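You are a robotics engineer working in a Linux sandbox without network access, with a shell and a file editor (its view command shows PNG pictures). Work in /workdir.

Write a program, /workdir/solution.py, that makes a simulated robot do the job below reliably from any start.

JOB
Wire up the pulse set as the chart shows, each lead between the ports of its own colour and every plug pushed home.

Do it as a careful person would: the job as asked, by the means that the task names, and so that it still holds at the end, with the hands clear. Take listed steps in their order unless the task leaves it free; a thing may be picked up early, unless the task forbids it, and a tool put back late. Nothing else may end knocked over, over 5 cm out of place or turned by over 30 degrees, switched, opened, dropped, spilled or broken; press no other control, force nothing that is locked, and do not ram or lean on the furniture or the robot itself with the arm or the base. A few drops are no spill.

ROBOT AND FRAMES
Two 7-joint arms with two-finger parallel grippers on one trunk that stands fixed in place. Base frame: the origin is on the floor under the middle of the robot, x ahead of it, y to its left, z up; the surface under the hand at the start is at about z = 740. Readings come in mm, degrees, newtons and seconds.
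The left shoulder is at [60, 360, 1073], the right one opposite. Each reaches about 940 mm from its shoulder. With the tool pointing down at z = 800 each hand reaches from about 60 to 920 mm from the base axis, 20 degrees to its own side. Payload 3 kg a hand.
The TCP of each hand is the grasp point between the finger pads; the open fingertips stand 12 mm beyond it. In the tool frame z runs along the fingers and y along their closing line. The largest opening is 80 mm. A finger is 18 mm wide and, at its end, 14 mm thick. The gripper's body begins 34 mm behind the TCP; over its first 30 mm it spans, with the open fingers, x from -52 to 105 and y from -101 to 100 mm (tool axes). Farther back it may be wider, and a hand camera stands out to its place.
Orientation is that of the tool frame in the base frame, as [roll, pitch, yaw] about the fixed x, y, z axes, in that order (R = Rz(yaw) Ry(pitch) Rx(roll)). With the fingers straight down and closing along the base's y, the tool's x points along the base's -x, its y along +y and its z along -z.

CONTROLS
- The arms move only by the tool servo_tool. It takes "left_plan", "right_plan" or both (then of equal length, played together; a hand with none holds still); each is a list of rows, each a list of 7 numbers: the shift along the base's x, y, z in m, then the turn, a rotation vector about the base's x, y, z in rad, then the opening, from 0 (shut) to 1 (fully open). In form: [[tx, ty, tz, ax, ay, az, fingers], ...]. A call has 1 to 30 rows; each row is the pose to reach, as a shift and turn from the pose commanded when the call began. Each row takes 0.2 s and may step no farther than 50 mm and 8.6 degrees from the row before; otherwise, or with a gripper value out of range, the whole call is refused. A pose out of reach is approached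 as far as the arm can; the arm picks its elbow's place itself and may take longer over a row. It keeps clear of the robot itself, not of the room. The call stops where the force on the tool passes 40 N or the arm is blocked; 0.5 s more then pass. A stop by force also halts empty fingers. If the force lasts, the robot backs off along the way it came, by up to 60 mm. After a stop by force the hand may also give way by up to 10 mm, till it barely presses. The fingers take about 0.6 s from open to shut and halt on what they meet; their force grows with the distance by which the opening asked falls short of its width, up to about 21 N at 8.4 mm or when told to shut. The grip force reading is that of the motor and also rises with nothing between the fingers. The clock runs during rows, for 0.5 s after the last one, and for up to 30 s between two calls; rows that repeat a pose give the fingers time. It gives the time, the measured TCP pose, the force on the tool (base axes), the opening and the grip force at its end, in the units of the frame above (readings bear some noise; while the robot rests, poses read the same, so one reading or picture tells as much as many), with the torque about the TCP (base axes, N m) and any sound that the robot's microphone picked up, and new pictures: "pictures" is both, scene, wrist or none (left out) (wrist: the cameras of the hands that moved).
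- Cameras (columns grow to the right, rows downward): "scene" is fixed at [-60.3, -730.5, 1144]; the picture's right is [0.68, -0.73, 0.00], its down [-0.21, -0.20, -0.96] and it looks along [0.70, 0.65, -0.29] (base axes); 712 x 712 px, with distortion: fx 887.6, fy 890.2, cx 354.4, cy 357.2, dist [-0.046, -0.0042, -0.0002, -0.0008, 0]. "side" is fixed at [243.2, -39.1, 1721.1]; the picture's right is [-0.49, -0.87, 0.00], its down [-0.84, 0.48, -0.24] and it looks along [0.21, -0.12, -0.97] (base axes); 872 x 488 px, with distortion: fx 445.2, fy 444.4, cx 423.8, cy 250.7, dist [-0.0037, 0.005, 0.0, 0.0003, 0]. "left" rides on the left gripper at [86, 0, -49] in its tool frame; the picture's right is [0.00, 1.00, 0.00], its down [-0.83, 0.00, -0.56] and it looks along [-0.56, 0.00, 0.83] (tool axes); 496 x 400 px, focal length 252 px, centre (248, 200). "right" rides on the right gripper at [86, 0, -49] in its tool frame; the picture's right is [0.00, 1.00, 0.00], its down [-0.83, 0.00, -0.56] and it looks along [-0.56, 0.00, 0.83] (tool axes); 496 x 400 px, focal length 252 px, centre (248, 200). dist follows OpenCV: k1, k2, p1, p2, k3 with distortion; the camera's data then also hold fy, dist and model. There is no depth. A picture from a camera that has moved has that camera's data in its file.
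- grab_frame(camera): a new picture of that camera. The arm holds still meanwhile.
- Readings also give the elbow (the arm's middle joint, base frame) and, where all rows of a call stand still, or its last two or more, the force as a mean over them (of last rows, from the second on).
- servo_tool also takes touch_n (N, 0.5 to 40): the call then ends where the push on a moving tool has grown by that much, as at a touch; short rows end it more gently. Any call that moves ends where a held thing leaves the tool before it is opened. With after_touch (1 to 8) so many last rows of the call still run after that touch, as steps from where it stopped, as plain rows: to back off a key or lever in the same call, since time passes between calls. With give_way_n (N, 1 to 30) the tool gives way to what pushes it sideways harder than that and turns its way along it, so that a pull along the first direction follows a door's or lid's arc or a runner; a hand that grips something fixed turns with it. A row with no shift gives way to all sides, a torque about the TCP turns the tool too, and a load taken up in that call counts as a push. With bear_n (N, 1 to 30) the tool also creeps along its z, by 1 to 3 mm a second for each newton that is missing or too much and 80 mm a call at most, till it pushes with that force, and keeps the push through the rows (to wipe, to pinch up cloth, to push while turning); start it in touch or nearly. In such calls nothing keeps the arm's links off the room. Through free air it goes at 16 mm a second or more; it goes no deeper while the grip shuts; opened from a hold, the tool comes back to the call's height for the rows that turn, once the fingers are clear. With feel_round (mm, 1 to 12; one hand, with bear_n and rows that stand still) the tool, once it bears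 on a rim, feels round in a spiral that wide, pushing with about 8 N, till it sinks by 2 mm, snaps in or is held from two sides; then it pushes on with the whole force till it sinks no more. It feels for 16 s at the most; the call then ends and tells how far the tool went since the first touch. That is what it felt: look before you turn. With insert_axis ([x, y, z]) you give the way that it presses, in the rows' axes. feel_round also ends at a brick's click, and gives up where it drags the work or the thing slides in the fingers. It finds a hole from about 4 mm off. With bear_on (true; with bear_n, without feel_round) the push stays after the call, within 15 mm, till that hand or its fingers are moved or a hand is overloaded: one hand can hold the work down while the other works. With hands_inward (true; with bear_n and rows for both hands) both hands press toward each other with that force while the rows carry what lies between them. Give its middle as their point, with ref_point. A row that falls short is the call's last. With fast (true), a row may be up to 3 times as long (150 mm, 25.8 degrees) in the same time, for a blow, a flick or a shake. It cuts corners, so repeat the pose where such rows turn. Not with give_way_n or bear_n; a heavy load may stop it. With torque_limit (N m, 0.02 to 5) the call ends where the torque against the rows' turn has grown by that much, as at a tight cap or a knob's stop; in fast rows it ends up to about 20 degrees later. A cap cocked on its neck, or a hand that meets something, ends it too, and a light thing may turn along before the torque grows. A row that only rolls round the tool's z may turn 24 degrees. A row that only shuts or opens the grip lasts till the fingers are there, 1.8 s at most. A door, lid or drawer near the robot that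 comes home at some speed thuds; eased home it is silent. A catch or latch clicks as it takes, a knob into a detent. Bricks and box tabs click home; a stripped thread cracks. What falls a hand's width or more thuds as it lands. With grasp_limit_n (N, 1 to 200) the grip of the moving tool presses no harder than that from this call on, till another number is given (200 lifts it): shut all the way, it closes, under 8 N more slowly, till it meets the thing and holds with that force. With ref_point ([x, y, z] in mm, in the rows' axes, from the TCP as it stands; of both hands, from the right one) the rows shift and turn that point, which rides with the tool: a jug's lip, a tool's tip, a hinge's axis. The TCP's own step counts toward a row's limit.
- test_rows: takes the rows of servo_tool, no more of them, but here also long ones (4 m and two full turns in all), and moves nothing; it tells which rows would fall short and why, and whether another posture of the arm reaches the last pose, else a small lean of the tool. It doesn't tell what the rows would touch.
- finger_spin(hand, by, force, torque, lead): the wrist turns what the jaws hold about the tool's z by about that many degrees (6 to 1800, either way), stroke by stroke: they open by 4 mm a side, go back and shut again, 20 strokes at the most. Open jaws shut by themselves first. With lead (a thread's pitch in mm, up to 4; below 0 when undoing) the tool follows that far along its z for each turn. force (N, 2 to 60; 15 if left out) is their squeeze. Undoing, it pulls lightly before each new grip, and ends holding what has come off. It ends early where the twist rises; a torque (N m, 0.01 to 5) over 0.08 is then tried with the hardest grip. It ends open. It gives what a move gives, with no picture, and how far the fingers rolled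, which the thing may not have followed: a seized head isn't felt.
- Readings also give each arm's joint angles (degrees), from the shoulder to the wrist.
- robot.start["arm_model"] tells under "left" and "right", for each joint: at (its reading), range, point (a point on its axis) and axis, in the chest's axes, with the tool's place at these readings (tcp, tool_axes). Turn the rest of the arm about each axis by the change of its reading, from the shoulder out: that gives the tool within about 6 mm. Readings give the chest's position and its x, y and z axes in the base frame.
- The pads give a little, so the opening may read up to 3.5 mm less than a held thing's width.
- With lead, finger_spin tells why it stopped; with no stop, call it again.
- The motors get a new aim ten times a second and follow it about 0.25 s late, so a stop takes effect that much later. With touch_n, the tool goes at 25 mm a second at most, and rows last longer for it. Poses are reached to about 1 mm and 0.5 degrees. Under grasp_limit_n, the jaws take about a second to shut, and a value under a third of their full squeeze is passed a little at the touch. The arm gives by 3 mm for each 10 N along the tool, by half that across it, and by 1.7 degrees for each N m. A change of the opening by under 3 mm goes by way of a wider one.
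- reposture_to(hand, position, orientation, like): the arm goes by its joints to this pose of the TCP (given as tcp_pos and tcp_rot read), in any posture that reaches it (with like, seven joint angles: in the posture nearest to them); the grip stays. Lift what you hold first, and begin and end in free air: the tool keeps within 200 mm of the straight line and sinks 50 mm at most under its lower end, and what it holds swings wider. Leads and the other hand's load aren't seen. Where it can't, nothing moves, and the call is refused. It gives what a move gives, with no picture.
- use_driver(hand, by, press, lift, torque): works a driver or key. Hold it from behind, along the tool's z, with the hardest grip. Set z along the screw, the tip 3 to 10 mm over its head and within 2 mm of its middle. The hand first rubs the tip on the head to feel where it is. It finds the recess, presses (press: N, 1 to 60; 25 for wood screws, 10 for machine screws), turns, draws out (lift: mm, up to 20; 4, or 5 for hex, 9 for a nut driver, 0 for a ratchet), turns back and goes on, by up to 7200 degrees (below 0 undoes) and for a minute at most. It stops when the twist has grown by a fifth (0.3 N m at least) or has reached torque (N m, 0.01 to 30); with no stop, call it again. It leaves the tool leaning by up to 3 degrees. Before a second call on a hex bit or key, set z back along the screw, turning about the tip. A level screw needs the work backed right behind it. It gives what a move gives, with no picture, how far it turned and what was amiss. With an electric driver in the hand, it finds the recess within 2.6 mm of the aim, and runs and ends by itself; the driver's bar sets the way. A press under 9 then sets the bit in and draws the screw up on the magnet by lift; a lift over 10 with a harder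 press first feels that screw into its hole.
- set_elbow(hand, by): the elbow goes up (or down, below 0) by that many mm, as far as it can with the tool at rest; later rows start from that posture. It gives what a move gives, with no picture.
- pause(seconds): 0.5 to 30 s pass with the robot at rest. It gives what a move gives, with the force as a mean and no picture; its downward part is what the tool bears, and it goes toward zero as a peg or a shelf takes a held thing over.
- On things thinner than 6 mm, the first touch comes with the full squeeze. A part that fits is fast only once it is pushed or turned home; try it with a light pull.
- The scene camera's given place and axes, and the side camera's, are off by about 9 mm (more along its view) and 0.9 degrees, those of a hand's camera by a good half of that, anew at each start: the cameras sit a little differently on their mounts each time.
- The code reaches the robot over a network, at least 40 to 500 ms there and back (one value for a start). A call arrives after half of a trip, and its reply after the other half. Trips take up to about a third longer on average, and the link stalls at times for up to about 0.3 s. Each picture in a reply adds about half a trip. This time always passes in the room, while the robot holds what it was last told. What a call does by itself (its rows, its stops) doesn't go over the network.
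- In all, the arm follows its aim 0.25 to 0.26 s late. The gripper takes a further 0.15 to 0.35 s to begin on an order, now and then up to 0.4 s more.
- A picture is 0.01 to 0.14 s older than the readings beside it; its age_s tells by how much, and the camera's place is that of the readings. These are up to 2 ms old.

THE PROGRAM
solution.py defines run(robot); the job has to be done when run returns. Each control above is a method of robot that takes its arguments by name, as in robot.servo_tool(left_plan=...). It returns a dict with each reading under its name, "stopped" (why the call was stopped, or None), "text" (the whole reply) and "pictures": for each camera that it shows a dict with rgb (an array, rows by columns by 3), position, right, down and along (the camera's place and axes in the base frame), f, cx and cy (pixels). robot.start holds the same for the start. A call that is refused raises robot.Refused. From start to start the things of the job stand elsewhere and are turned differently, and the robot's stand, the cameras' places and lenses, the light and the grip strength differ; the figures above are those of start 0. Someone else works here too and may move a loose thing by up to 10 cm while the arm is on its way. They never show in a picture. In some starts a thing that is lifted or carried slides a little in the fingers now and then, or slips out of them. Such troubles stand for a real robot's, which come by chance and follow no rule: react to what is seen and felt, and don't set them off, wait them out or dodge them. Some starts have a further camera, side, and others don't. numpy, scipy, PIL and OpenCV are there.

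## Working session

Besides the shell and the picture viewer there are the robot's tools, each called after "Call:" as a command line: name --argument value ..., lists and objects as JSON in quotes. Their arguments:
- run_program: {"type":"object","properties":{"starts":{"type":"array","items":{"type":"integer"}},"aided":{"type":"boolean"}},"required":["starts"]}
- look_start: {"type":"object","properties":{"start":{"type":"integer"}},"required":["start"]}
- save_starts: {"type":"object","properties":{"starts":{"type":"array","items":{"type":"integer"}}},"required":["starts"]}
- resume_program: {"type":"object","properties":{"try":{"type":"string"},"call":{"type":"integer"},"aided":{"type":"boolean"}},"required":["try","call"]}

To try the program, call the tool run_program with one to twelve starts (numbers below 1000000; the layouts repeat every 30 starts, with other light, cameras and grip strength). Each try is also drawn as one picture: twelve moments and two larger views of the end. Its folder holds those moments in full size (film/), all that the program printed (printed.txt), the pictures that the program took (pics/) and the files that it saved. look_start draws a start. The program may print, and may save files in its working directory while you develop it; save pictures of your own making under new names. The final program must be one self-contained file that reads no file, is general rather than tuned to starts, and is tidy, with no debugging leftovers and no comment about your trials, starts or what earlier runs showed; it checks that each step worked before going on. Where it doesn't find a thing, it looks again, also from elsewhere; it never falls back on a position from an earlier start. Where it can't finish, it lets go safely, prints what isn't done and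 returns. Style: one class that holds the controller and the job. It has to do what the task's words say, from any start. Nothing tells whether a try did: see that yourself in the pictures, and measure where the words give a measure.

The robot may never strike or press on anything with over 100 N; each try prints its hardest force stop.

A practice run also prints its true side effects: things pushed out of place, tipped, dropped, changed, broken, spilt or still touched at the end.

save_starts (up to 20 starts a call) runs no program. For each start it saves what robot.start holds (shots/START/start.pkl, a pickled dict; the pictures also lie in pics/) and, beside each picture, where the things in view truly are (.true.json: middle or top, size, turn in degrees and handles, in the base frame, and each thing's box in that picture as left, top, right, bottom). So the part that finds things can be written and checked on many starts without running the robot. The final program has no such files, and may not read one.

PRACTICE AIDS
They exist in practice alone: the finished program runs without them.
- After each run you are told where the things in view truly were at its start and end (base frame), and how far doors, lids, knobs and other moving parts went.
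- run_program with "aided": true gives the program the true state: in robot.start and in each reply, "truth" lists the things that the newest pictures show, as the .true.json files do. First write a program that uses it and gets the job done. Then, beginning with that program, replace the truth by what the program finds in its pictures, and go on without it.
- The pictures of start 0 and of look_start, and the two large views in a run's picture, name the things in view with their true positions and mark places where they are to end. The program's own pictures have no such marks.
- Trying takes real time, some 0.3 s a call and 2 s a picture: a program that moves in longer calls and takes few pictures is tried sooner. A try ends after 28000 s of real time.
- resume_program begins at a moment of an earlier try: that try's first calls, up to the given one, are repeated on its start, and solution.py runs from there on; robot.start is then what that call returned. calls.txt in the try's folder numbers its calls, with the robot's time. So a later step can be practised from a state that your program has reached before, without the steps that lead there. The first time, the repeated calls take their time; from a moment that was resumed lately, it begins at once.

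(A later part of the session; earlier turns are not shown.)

View /workdir/dev/ov_scene0.png

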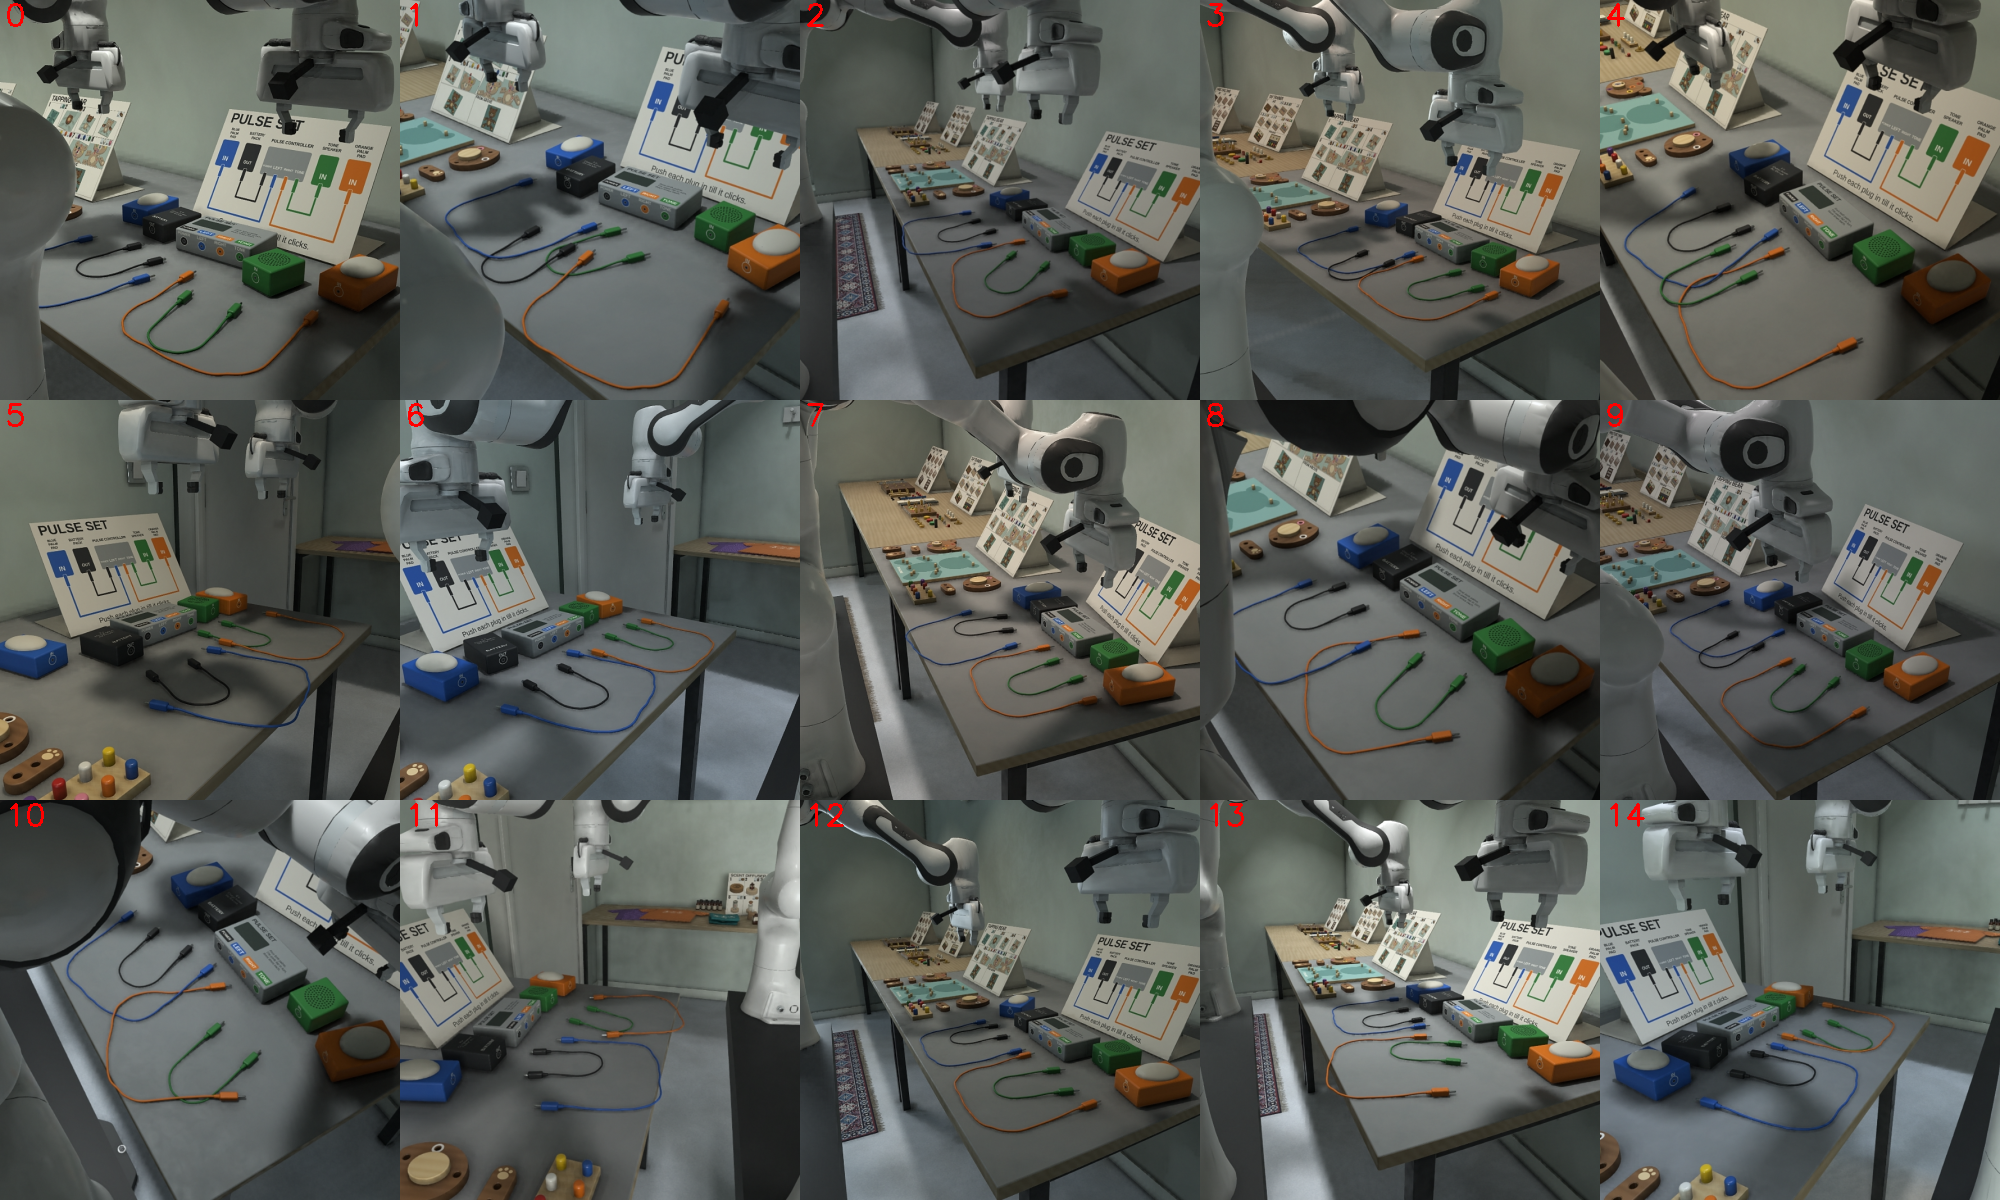

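View /workdir/dev/ov_side0.png

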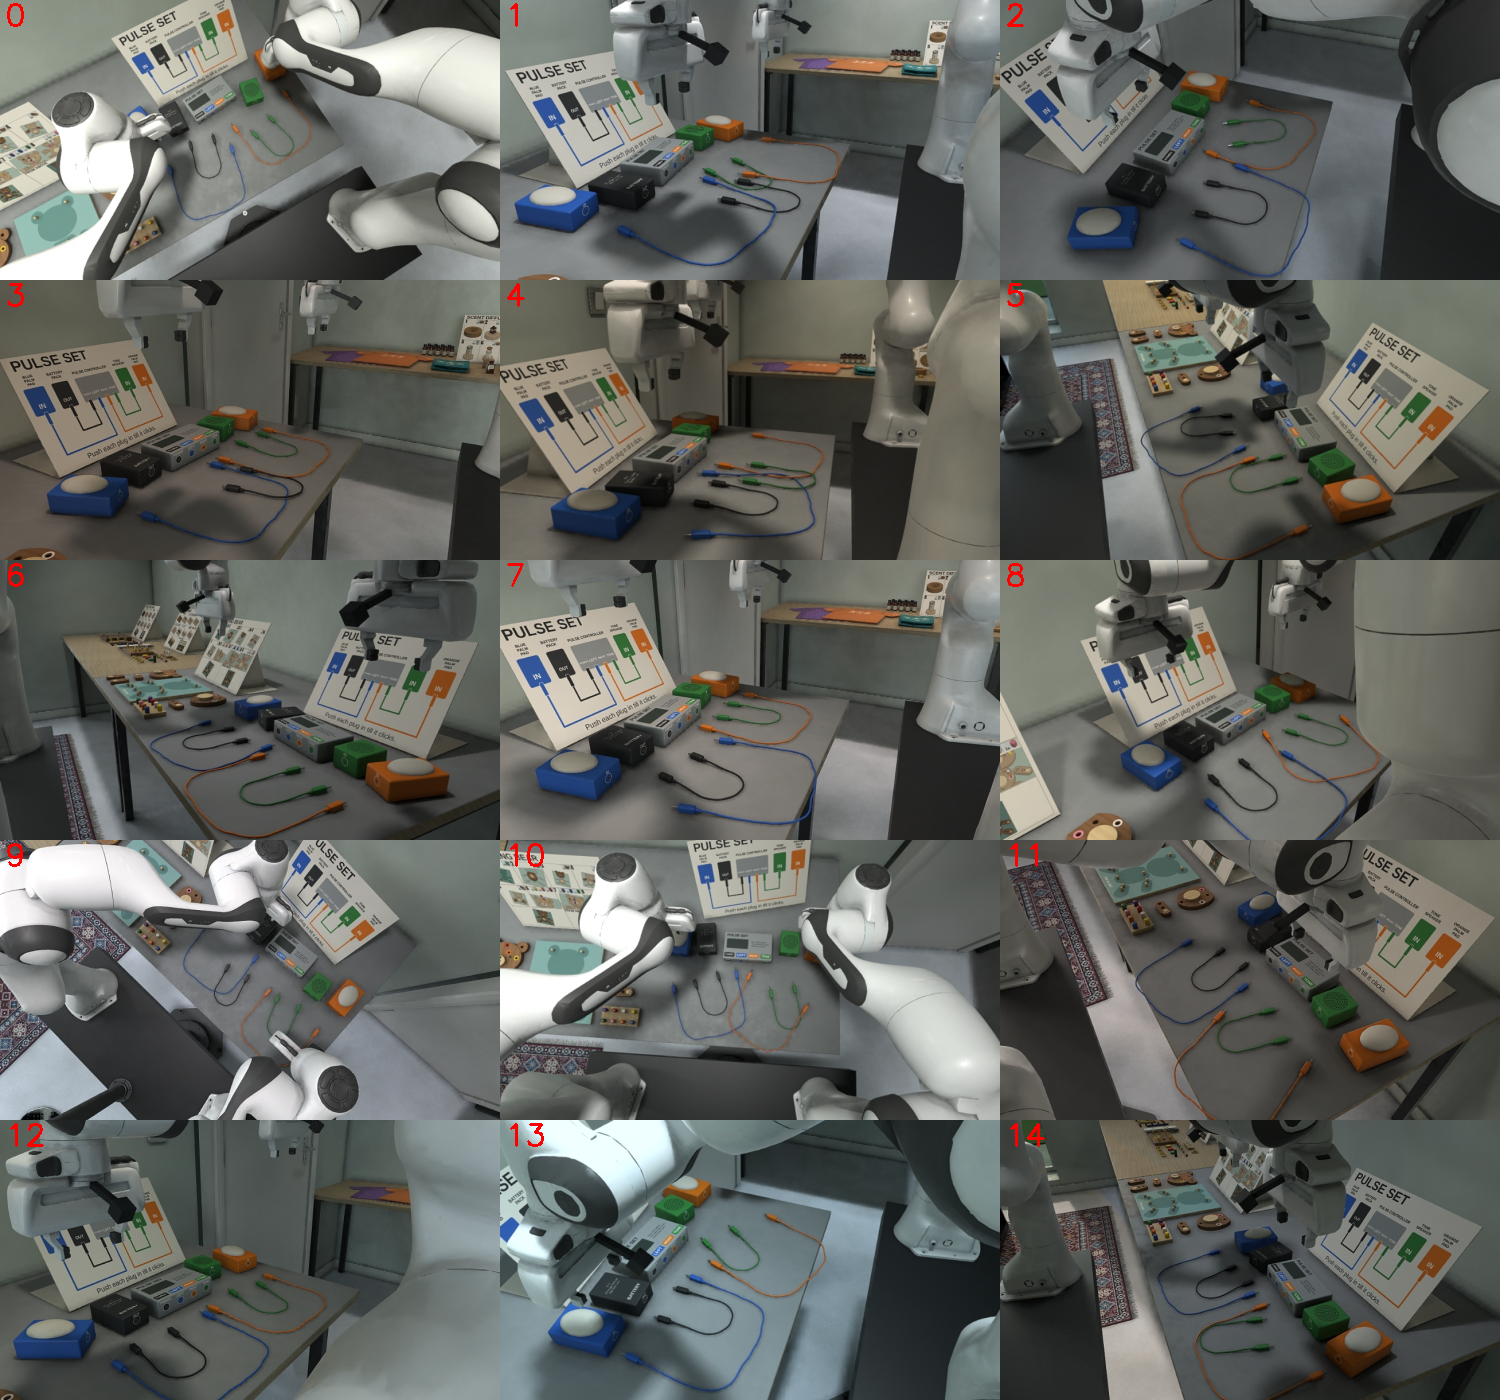

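```bash
cd /workdir; cat > dev/z.py <<'E'
import pickle,numpy as np,cv2
from PIL import Image
def crop(s,cam,box,k):
    d=pickle.load(open(f'shots/{s}/start.pkl','rb'))
    im=d['pictures'][cam]['rgb']; print(im.shape)
    H,W=im.shape[:2]
    x0,y0,x1,y1=int(box[0]*W),int(box[1]*H),int(box[2]*W),int(box[3]*H)
    c=im[y0:y1,x0:x1]
    c=(255*(c/255.)**0.7).astype(np.uint8)
    return cv2.resize(c,None,fx=k/c.shape[1],fy=k/c.shape[1],interpolation=cv2.INTER_CUBIC)
Image.fromarray(np.vstack([crop(0,'scene',(.15,.45,1,.85),1600),crop(8,'scene',(.15,.3,1,.85),1600)])).save('dev/z.png')
E
python3 dev/z.py
python3 - <<'E'
import json,glob
names={}
for f in glob.glob('/workdir/shots/*/pics/*.true.json'):
    for t in json.load(open(f))['things']:
        names.setdefault(t['name'],[]).append(t)
for n,v in names.items(): print(n,len(v),v[0])
E
```

```text
(712, 712, 3)
(712, 712, 3)
black lead 120 {'name': 'black lead', 'centre': [504.0, 4.0, 744.0], 'corners': [[463.0, 31.0, 745.0], [472.0, -34.0, 742.0], [580.0, -27.0, 746.0], [562.0, 64.0, 746.0]], 'top_z': 747.0, 'box': [426, 332, 530, 380]}
black plug 240 {'name': 'black plug', 'centre': [604.0, -23.0, 746.0], 'size': [13.0, 13.0, 52.0], 'yaw': -79.0, 'tilt': 90, 'foot_top_z': [740.0, 753.0], 'box': [412, 324, 449, 338]}
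blue lead 120 {'name': 'blue lead', 'centre': [528.0, 109.0, 742.0], 'corners': [[475.0, 207.0, 742.0], [491.0, 0.0, 742.0], [657.0, -9.0, 746.0], [644.0, 239.0, 746.0]], 'top_z': 747.0, 'box': [277, 326, 503, 459]}
blue plug 240 {'name': 'blue plug', 'centre': [683.0, -8.0, 746.0], 'size': [13.0, 13.0, 56.0], 'yaw': -87.0, 'tilt': 90, 'foot_top_z': [740.0, 753.0], 'box': [359, 316, 395, 330]}
orange lead 120 {'name': 'orange lead', 'centre': [533.0, -167.0, 742.0], 'corners': [[495.0, -59.0, 742.0], [496.0, -275.0, 742.0], [655.0, -292.0, 746.0], [655.0, -43.0, 746.0]], 'top_z': 747.0, 'box': [406, 263, 575, 344]}
orange plug 240 {'name': 'orange plug', 'centre': [681.0, -43.0, 746.0], 'size': [13.0, 13.0, 56.0], 'yaw': -90.0, 'tilt': 90, 'foot_top_z': [740.0, 753.0], 'box': [375, 307, 408, 321]}
green lead 120 {'name': 'green lead', 'centre': [598.0, -186.0, 743.0], 'corners': [[550.0, -207.0, 742.0], [656.0, -245.0, 746.0], [674.0, -154.0, 746.0], [569.0, -146.0, 742.0]], 'top_z': 747.0, 'box': [433, 272, 520, 308]}
green plug 240 {'name': 'green plug', 'centre': [700.0, -159.0, 746.0], 'size': [13.0, 13.0, 56.0], 'yaw': -101.0, 'tilt': 90, 'foot_top_z': [740.0, 753.0], 'box': [407, 279, 434, 291]}
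blue palm pad 100 {'name': 'blue palm pad', 'centre': [806.0, 263.0, 770.0], 'size': [82.0, 130.0, 60.0], 'yaw': -67.0, 'tilt': 0, 'foot_top_z': [740.0, 800.0], 'box': [82, 339, 225, 413]}
yellow peg 44 {'name': 'yellow peg', 'centre': [520.0, 391.0, 761.0], 'size': [15.0, 15.0, 30.0], 'yaw': 90.0, 'tilt': 0, 'foot_top_z': [745.0, 776.0]}
orange palm pad 92 {'name': 'orange palm pad', 'centre': [803.0, -294.0, 770.0], 'size': [82.0, 130.0, 60.0], 'yaw': -81.0, 'tilt': 0, 'foot_top_z': [740.0, 800.0], 'box': [368, 219, 449, 262]}
blue peg 20 {'name': 'blue peg', 'centre': [480.0, 391.0, 761.0], 'size': [15.0, 15.0, 30.0], 'yaw': 90.0, 'tilt': 0, 'foot_top_z': [745.0, 776.0]}
tone speaker 80 {'name': 'tone speaker', 'centre': [675.0, -71.0, 765.0], 'size': [74.0, 90.0, 50.0], 'yaw': -90.0, 'tilt': 0, 'foot_top_z': [740.0, 790.0], 'box': [559, 294, 651, 370]}
battery pack 96 {'name': 'battery pack', 'centre': [656.0, 232.0, 763.0], 'size': [74.0, 120.0, 46.0], 'yaw': -88.0, 'tilt': 0, 'foot_top_z': [740.0, 786.0], 'box': [464, 162, 551, 216]}
orange peg 4 {'name': 'orange peg', 'centre': [480.0, 527.0, 761.0], 'size': [15.0, 15.0, 30.0], 'yaw': 90.0, 'tilt': 0, 'foot_top_z': [745.0, 776.0]}
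white peg 12 {'name': 'white peg', 'centre': [520.0, 527.0, 761.0], 'size': [15.0, 15.0, 30.0], 'yaw': 90.0, 'tilt': 0, 'foot_top_z': [745.0, 776.0]}
pulse controller 12 {'name': 'pulse controller', 'centre': [687.0, -121.0, 765.0], 'size': [186.0, 110.0, 50.0], 'yaw': -87.0, 'tilt': 0, 'foot_top_z': [740.0, 790.0], 'box': [462, 153, 555, 242]}
wiring chart 4 {'name': 'wiring chart', 'centre': [906.0, -91.0, 873.0], 'size': [420.0, 193.0, 265.0], 'yaw': -98.0, 'tilt': 0, 'foot_top_z': [740.0, 1005.0], 'box': [487, 0, 697, 218]}
bear body 16 {'name': 'bear body', 'centre': [608.0, 454.0, 754.0], 'size': [110.0, 121.0, 28.0], 'yaw': -82.0, 'tilt': 0, 'foot_top_z': [740.0, 768.0]}
```

View /workdir/dev/z.png

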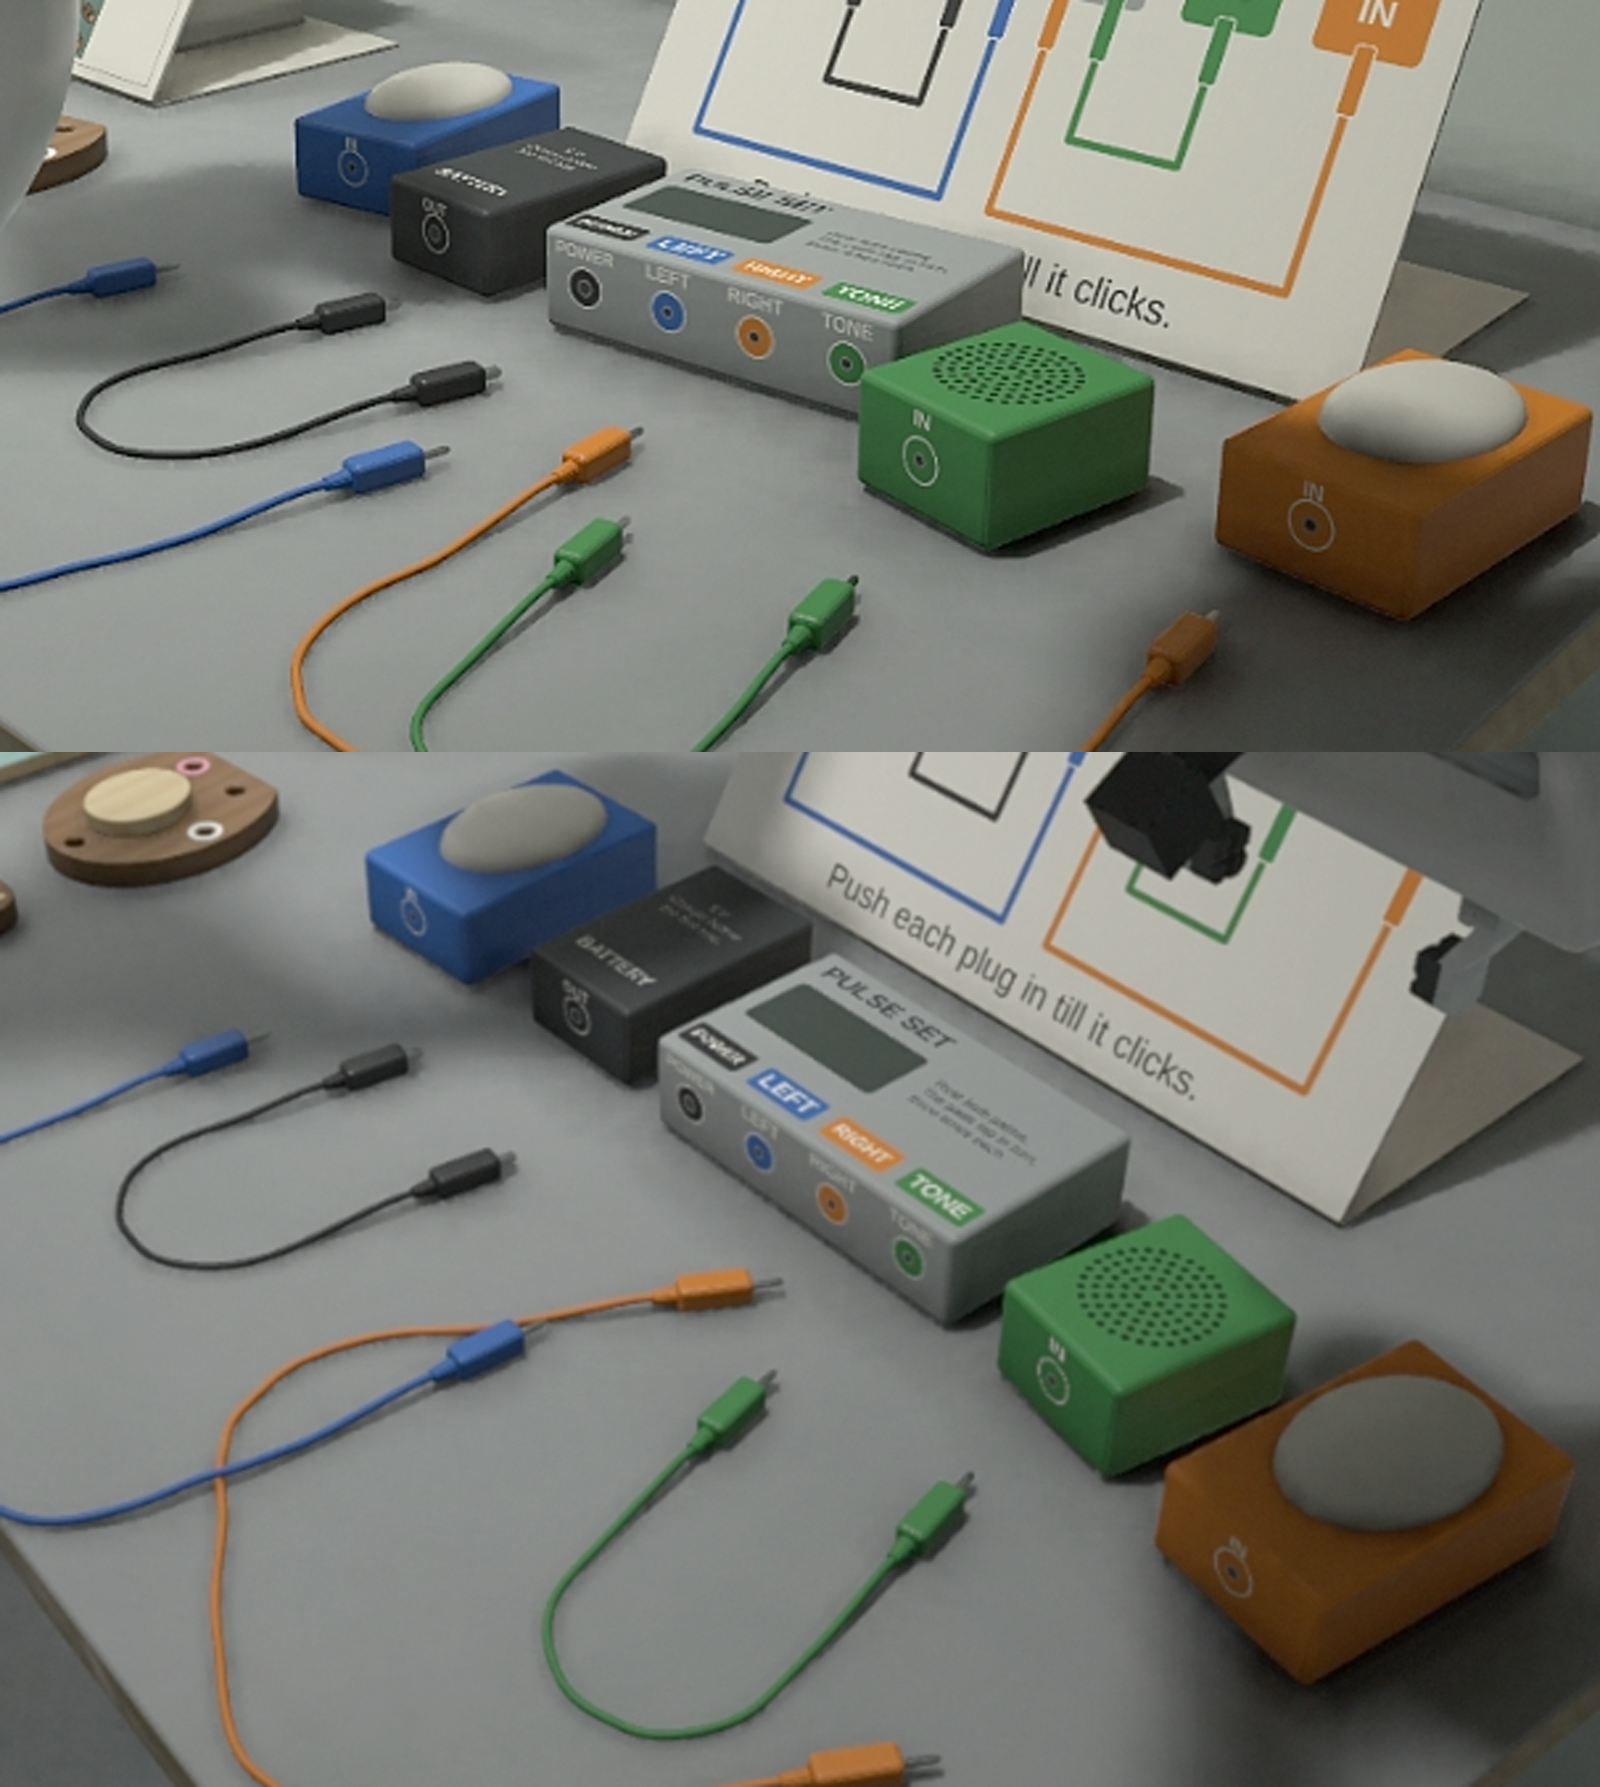

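```bash
cd /workdir; cat > dev/lay.py <<'E'
import pickle,json,glob,numpy as np,cv2
from PIL import Image
col={'black':(0,0,0),'blue':(0,60,255),'orange':(255,130,0),'green':(0,160,0),'battery':(0,0,0),'tone':(0,160,0),'pulse':(128,128,128),'wiring':(200,200,0)}
ims=[]
for s in range(30):
    th=json.load(open(f'shots/{s}/pics/000_scene.true.json'))['things']
    im=np.full((380,480,3),255,np.uint8)
    P=lambda p:(int(240-p[1]*.5),int(380-(p[0]-200)*.5))
    pl=[]
    for t in th:
        c=col.get(t['name'].split()[0],(255,0,255))
        if 'lead' in t['name']:
            cv2.polylines(im,[np.array([P(p) for p in t['corners']])],True,c,1)
        else:
            a=np.radians(t['yaw']); u=np.array([np.cos(a),np.sin(a)]); v=np.array([-u[1],u[0]])
            w,l=t['size'][0],t['size'][2 if 'plug' in t['name'] else 1]
            C=np.array(t['centre'][:2])
            cv2.fillPoly(im,[np.array([P(C+u*w/2*i+v*l/2*j) for i,j in((1,1),(1,-1),(-1,-1),(-1,1))])],c)
            if 'plug' in t['name']: pl.append(t)
    cv2.putText(im,str(s),(5,25),0,1,(255,0,0),2); cv2.rectangle(im,(0,0),(479,379),(0,0,0)); ims.append(im)
    print(s,'yaw',[int(t['yaw']+90) for t in pl],'z',set(t['centre'][2] for t in pl),set(t['tilt'] for t in pl),[(t['name'][:8],t['centre'][:2],t['yaw']+90) for t in th if t['name'].split()[-1] in('pad','pack','speaker','controller','chart')])
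for h in range(2):
    Image.fromarray(np.vstack([np.hstack((ims+[ims[0]*0]*2)[i:i+4]) for i in range(h*16,h*16+16,4)])).save(f'dev/lay{h}.png')
E
python3 dev/lay.py
```

```text
0 yaw [-13, -13, -11, -11, 7, 7, 15, 15] z {746.0} {90} [('tone spe', [625.0, -274.0], -10.0), ('orange p', [700.0, -404.0], -4.0), ('battery ', [678.0, 46.0], -2.0), ('blue pal', [717.0, 164.0], 10.0)]
1 yaw [3, 3, -9, -9, 11, 11, -22, -22] z {746.0} {90} [('orange p', [711.0, -348.0], -10.0), ('battery ', [712.0, 104.0], 3.0), ('tone spe', [737.0, -238.0], -2.0)]
2 yaw [7, 7, -8, -8, -9, -9, 30, 30] z {746.0} {90} [('blue pal', [752.0, 210.0], 21.0), ('battery ', [750.0, 84.0], -1.0), ('orange p', [760.0, -343.0], 2.0), ('tone spe', [756.0, -234.0], -6.0)]
3 yaw [11, 12, 3, 3, 0, 0, -11, -11] z {746.0} {90} [('blue pal', [806.0, 263.0], 23.0), ('orange p', [803.0, -294.0], 9.0)]
4 yaw [-2, -2, 11, 18, -4, -7, -2, 0] z {746.0} {90} [('blue pal', [615.0, 302.0], 0.0), ('battery ', [589.0, 196.0], 10.0), ('tone spe', [618.0, -136.0], -4.0)]
5 yaw [-19, -19, 14, 14, 3, 3, -3, -3] z {746.0} {90} [('tone spe', [715.0, -131.0], 6.0), ('orange p', [713.0, -236.0], -6.0), ('battery ', [709.0, 182.0], -1.0)]
6 yaw [-5, -5, 13, 13, 3, 3, -4, -4] z {746.0} {90} [('blue pal', [749.0, 306.0], 4.0), ('orange p', [762.0, -244.0], -15.0)]
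7 yaw [-11, -11, 10, 10, -3, -3, 8, 8] z {746.0} {90} [('orange p', [717.0, -341.0], -5.0), ('tone spe', [731.0, -224.0], 6.0), ('blue pal', [727.0, 206.0], 6.0), ('battery ', [725.0, 86.0], -2.0)]
8 yaw [-7, -7, -2, -4, -28, -28, 14, 14] z {746.0} {90} [('orange p', [660.0, -289.0], -6.0), ('tone spe', [659.0, -179.0], -8.0), ('blue pal', [667.0, 266.0], 5.0), ('battery ', [675.0, 144.0], 3.0)]
9 yaw [15, 15, 7, 7, 3, 3, 20, 20] z {746.0} {90} [('battery ', [686.0, 40.0], 0.0), ('blue pal', [664.0, 162.0], 11.0), ('pulse co', [687.0, -121.0], 3.0), ('wiring c', [906.0, -91.0], -8.0)]
10 yaw [23, 23, 16, 17, -22, -30, 15, 15] z {746.0, 747.0} {89, 90} [('orange p', [625.0, -348.0], -16.0), ('tone spe', [626.0, -229.0], -2.0), ('blue pal', [618.0, 202.0], -2.0), ('battery ', [624.0, 96.0], 7.0)]
11 yaw [19, 19, 13, 13, 25, 25, -13, -13] z {746.0} {90} [('battery ', [724.0, 102.0], 3.0), ('blue pal', [764.0, 226.0], 14.0), ('tone spe', [714.0, -216.0], -3.0), ('orange p', [725.0, -350.0], -7.0)]
12 yaw [-9, -9, -1, -1, 0, 0, -18, -18] z {746.0} {90} [('blue pal', [763.0, 278.0], 38.0)]
13 yaw [1, 1, -6, -6, -18, -18, -33, -33] z {746.0} {90} [('blue pal', [720.0, 247.0], 5.0), ('battery ', [709.0, 136.0], 4.0)]
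14 yaw [11, 11, 5, 5, 4, 4, -15, -15] z {746.0} {90} [('blue pal', [695.0, 295.0], -5.0), ('battery ', [695.0, 179.0], 10.0), ('tone spe', [695.0, -132.0], 0.0), ('orange p', [716.0, -237.0], 10.0)]
15 yaw [-30, -30, -7, -7, -4, -4, 19, 19] z {746.0} {90} [('tone spe', [743.0, -268.0], 6.0), ('orange p', [778.0, -376.0], -1.0), ('pulse co', [768.0, -115.0], -2.0)]
16 yaw [37, 37, 14, 14, 18, 18, -3, -3] z {746.0} {90} [('orange p', [733.0, -229.0], 1.0), ('tone spe', [695.0, -132.0], 0.0)]
17 yaw [11, 11, 5, 5, -14, -14, -15, -15] z {746.0} {90} [('blue pal', [648.0, 203.0], 4.0), ('battery ', [667.0, 97.0], 5.0), ('tone spe', [624.0, -233.0], -1.0), ('orange p', [653.0, -344.0], -10.0)]
18 yaw [-7, -7, -22, -22, -3, -3, -11, -11] z {746.0} {90} [('tone spe', [652.0, -128.0], 6.0), ('orange p', [678.0, -236.0], -7.0), ('battery ', [670.0, 197.0], 5.0), ('blue pal', [674.0, 302.0], 5.0)]
19 yaw [-8, -8, 13, 13, 9, 9, -19, -19] z {746.0} {90} [('blue pal', [660.0, 331.0], 23.0), ('battery ', [600.0, 197.0], 0.0), ('orange p', [626.0, -242.0], -2.0)]
20 yaw [-8, -5, -4, -4, -31, -31, 8, 8] z {746.0} {90} [('tone spe', [656.0, -133.0], 4.0), ('orange p', [704.0, -260.0], -11.0), ('battery ', [666.0, 181.0], 4.0), ('blue pal', [712.0, 325.0], 14.0)]
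21 yaw [-8, -8, -13, -13, 9, 9, 28, 28] z {746.0} {90} [('blue pal', [764.0, 146.0], 3.0), ('battery ', [754.0, 46.0], 1.0)]
22 yaw [19, 19, -15, -15, 4, 4, -3, -3] z {746.0} {90} [('battery ', [670.0, 96.0], 5.0), ('blue pal', [739.0, 220.0], 14.0), ('pulse co', [664.0, -63.0], 4.0)]
23 yaw [-14, -14, 4, 4, -2, -2, 9, 9] z {746.0} {90} [('blue pal', [666.0, 337.0], 4.0), ('tone spe', [675.0, -71.0], 0.0), ('orange p', [656.0, -188.0], 3.0), ('battery ', [656.0, 232.0], 2.0)]
24 yaw [12, 12, -10, -10, -8, -8, 10, 10] z {746.0} {90} [('blue pal', [762.0, 262.0], 1.0), ('battery ', [726.0, 135.0], 2.0), ('orange p', [705.0, -278.0], 1.0)]
25 yaw [-20, -20, -28, -28, 1, 1, -9, -9] z {746.0} {90} [('blue pal', [654.0, 193.0], 1.0), ('tone spe', [636.0, -239.0], -6.0), ('battery ', [670.0, 95.0], 3.0), ('orange p', [679.0, -352.0], 1.0)]
26 yaw [17, 17, 2, 2, 13, 13, -2, -2] z {746.0} {90} []
27 yaw [-11, -11, -15, -15, 0, 0, 20, 20] z {746.0} {90} [('blue pal', [703.0, 379.0], 15.0), ('battery ', [696.0, 242.0], 4.0), ('tone spe', [722.0, -69.0], -4.0), ('orange p', [752.0, -198.0], -8.0)]
28 yaw [1, 1, 10, 9, -20, -20, -10, -10] z {746.0, 747.0} {90} [('blue pal', [731.0, 173.0], 20.0), ('battery ', [716.0, 49.0], 7.0), ('tone spe', [730.0, -260.0], -4.0), ('orange p', [729.0, -391.0], -3.0)]
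29 yaw [6, 6, -18, -18, 9, 9, -5, -5] z {746.0} {90} [('battery ', [588.0, 148.0], 0.0), ('blue pal', [636.0, 267.0], 9.0), ('orange p', [638.0, -309.0], -13.0), ('tone spe', [578.0, -181.0], 4.0)]
```

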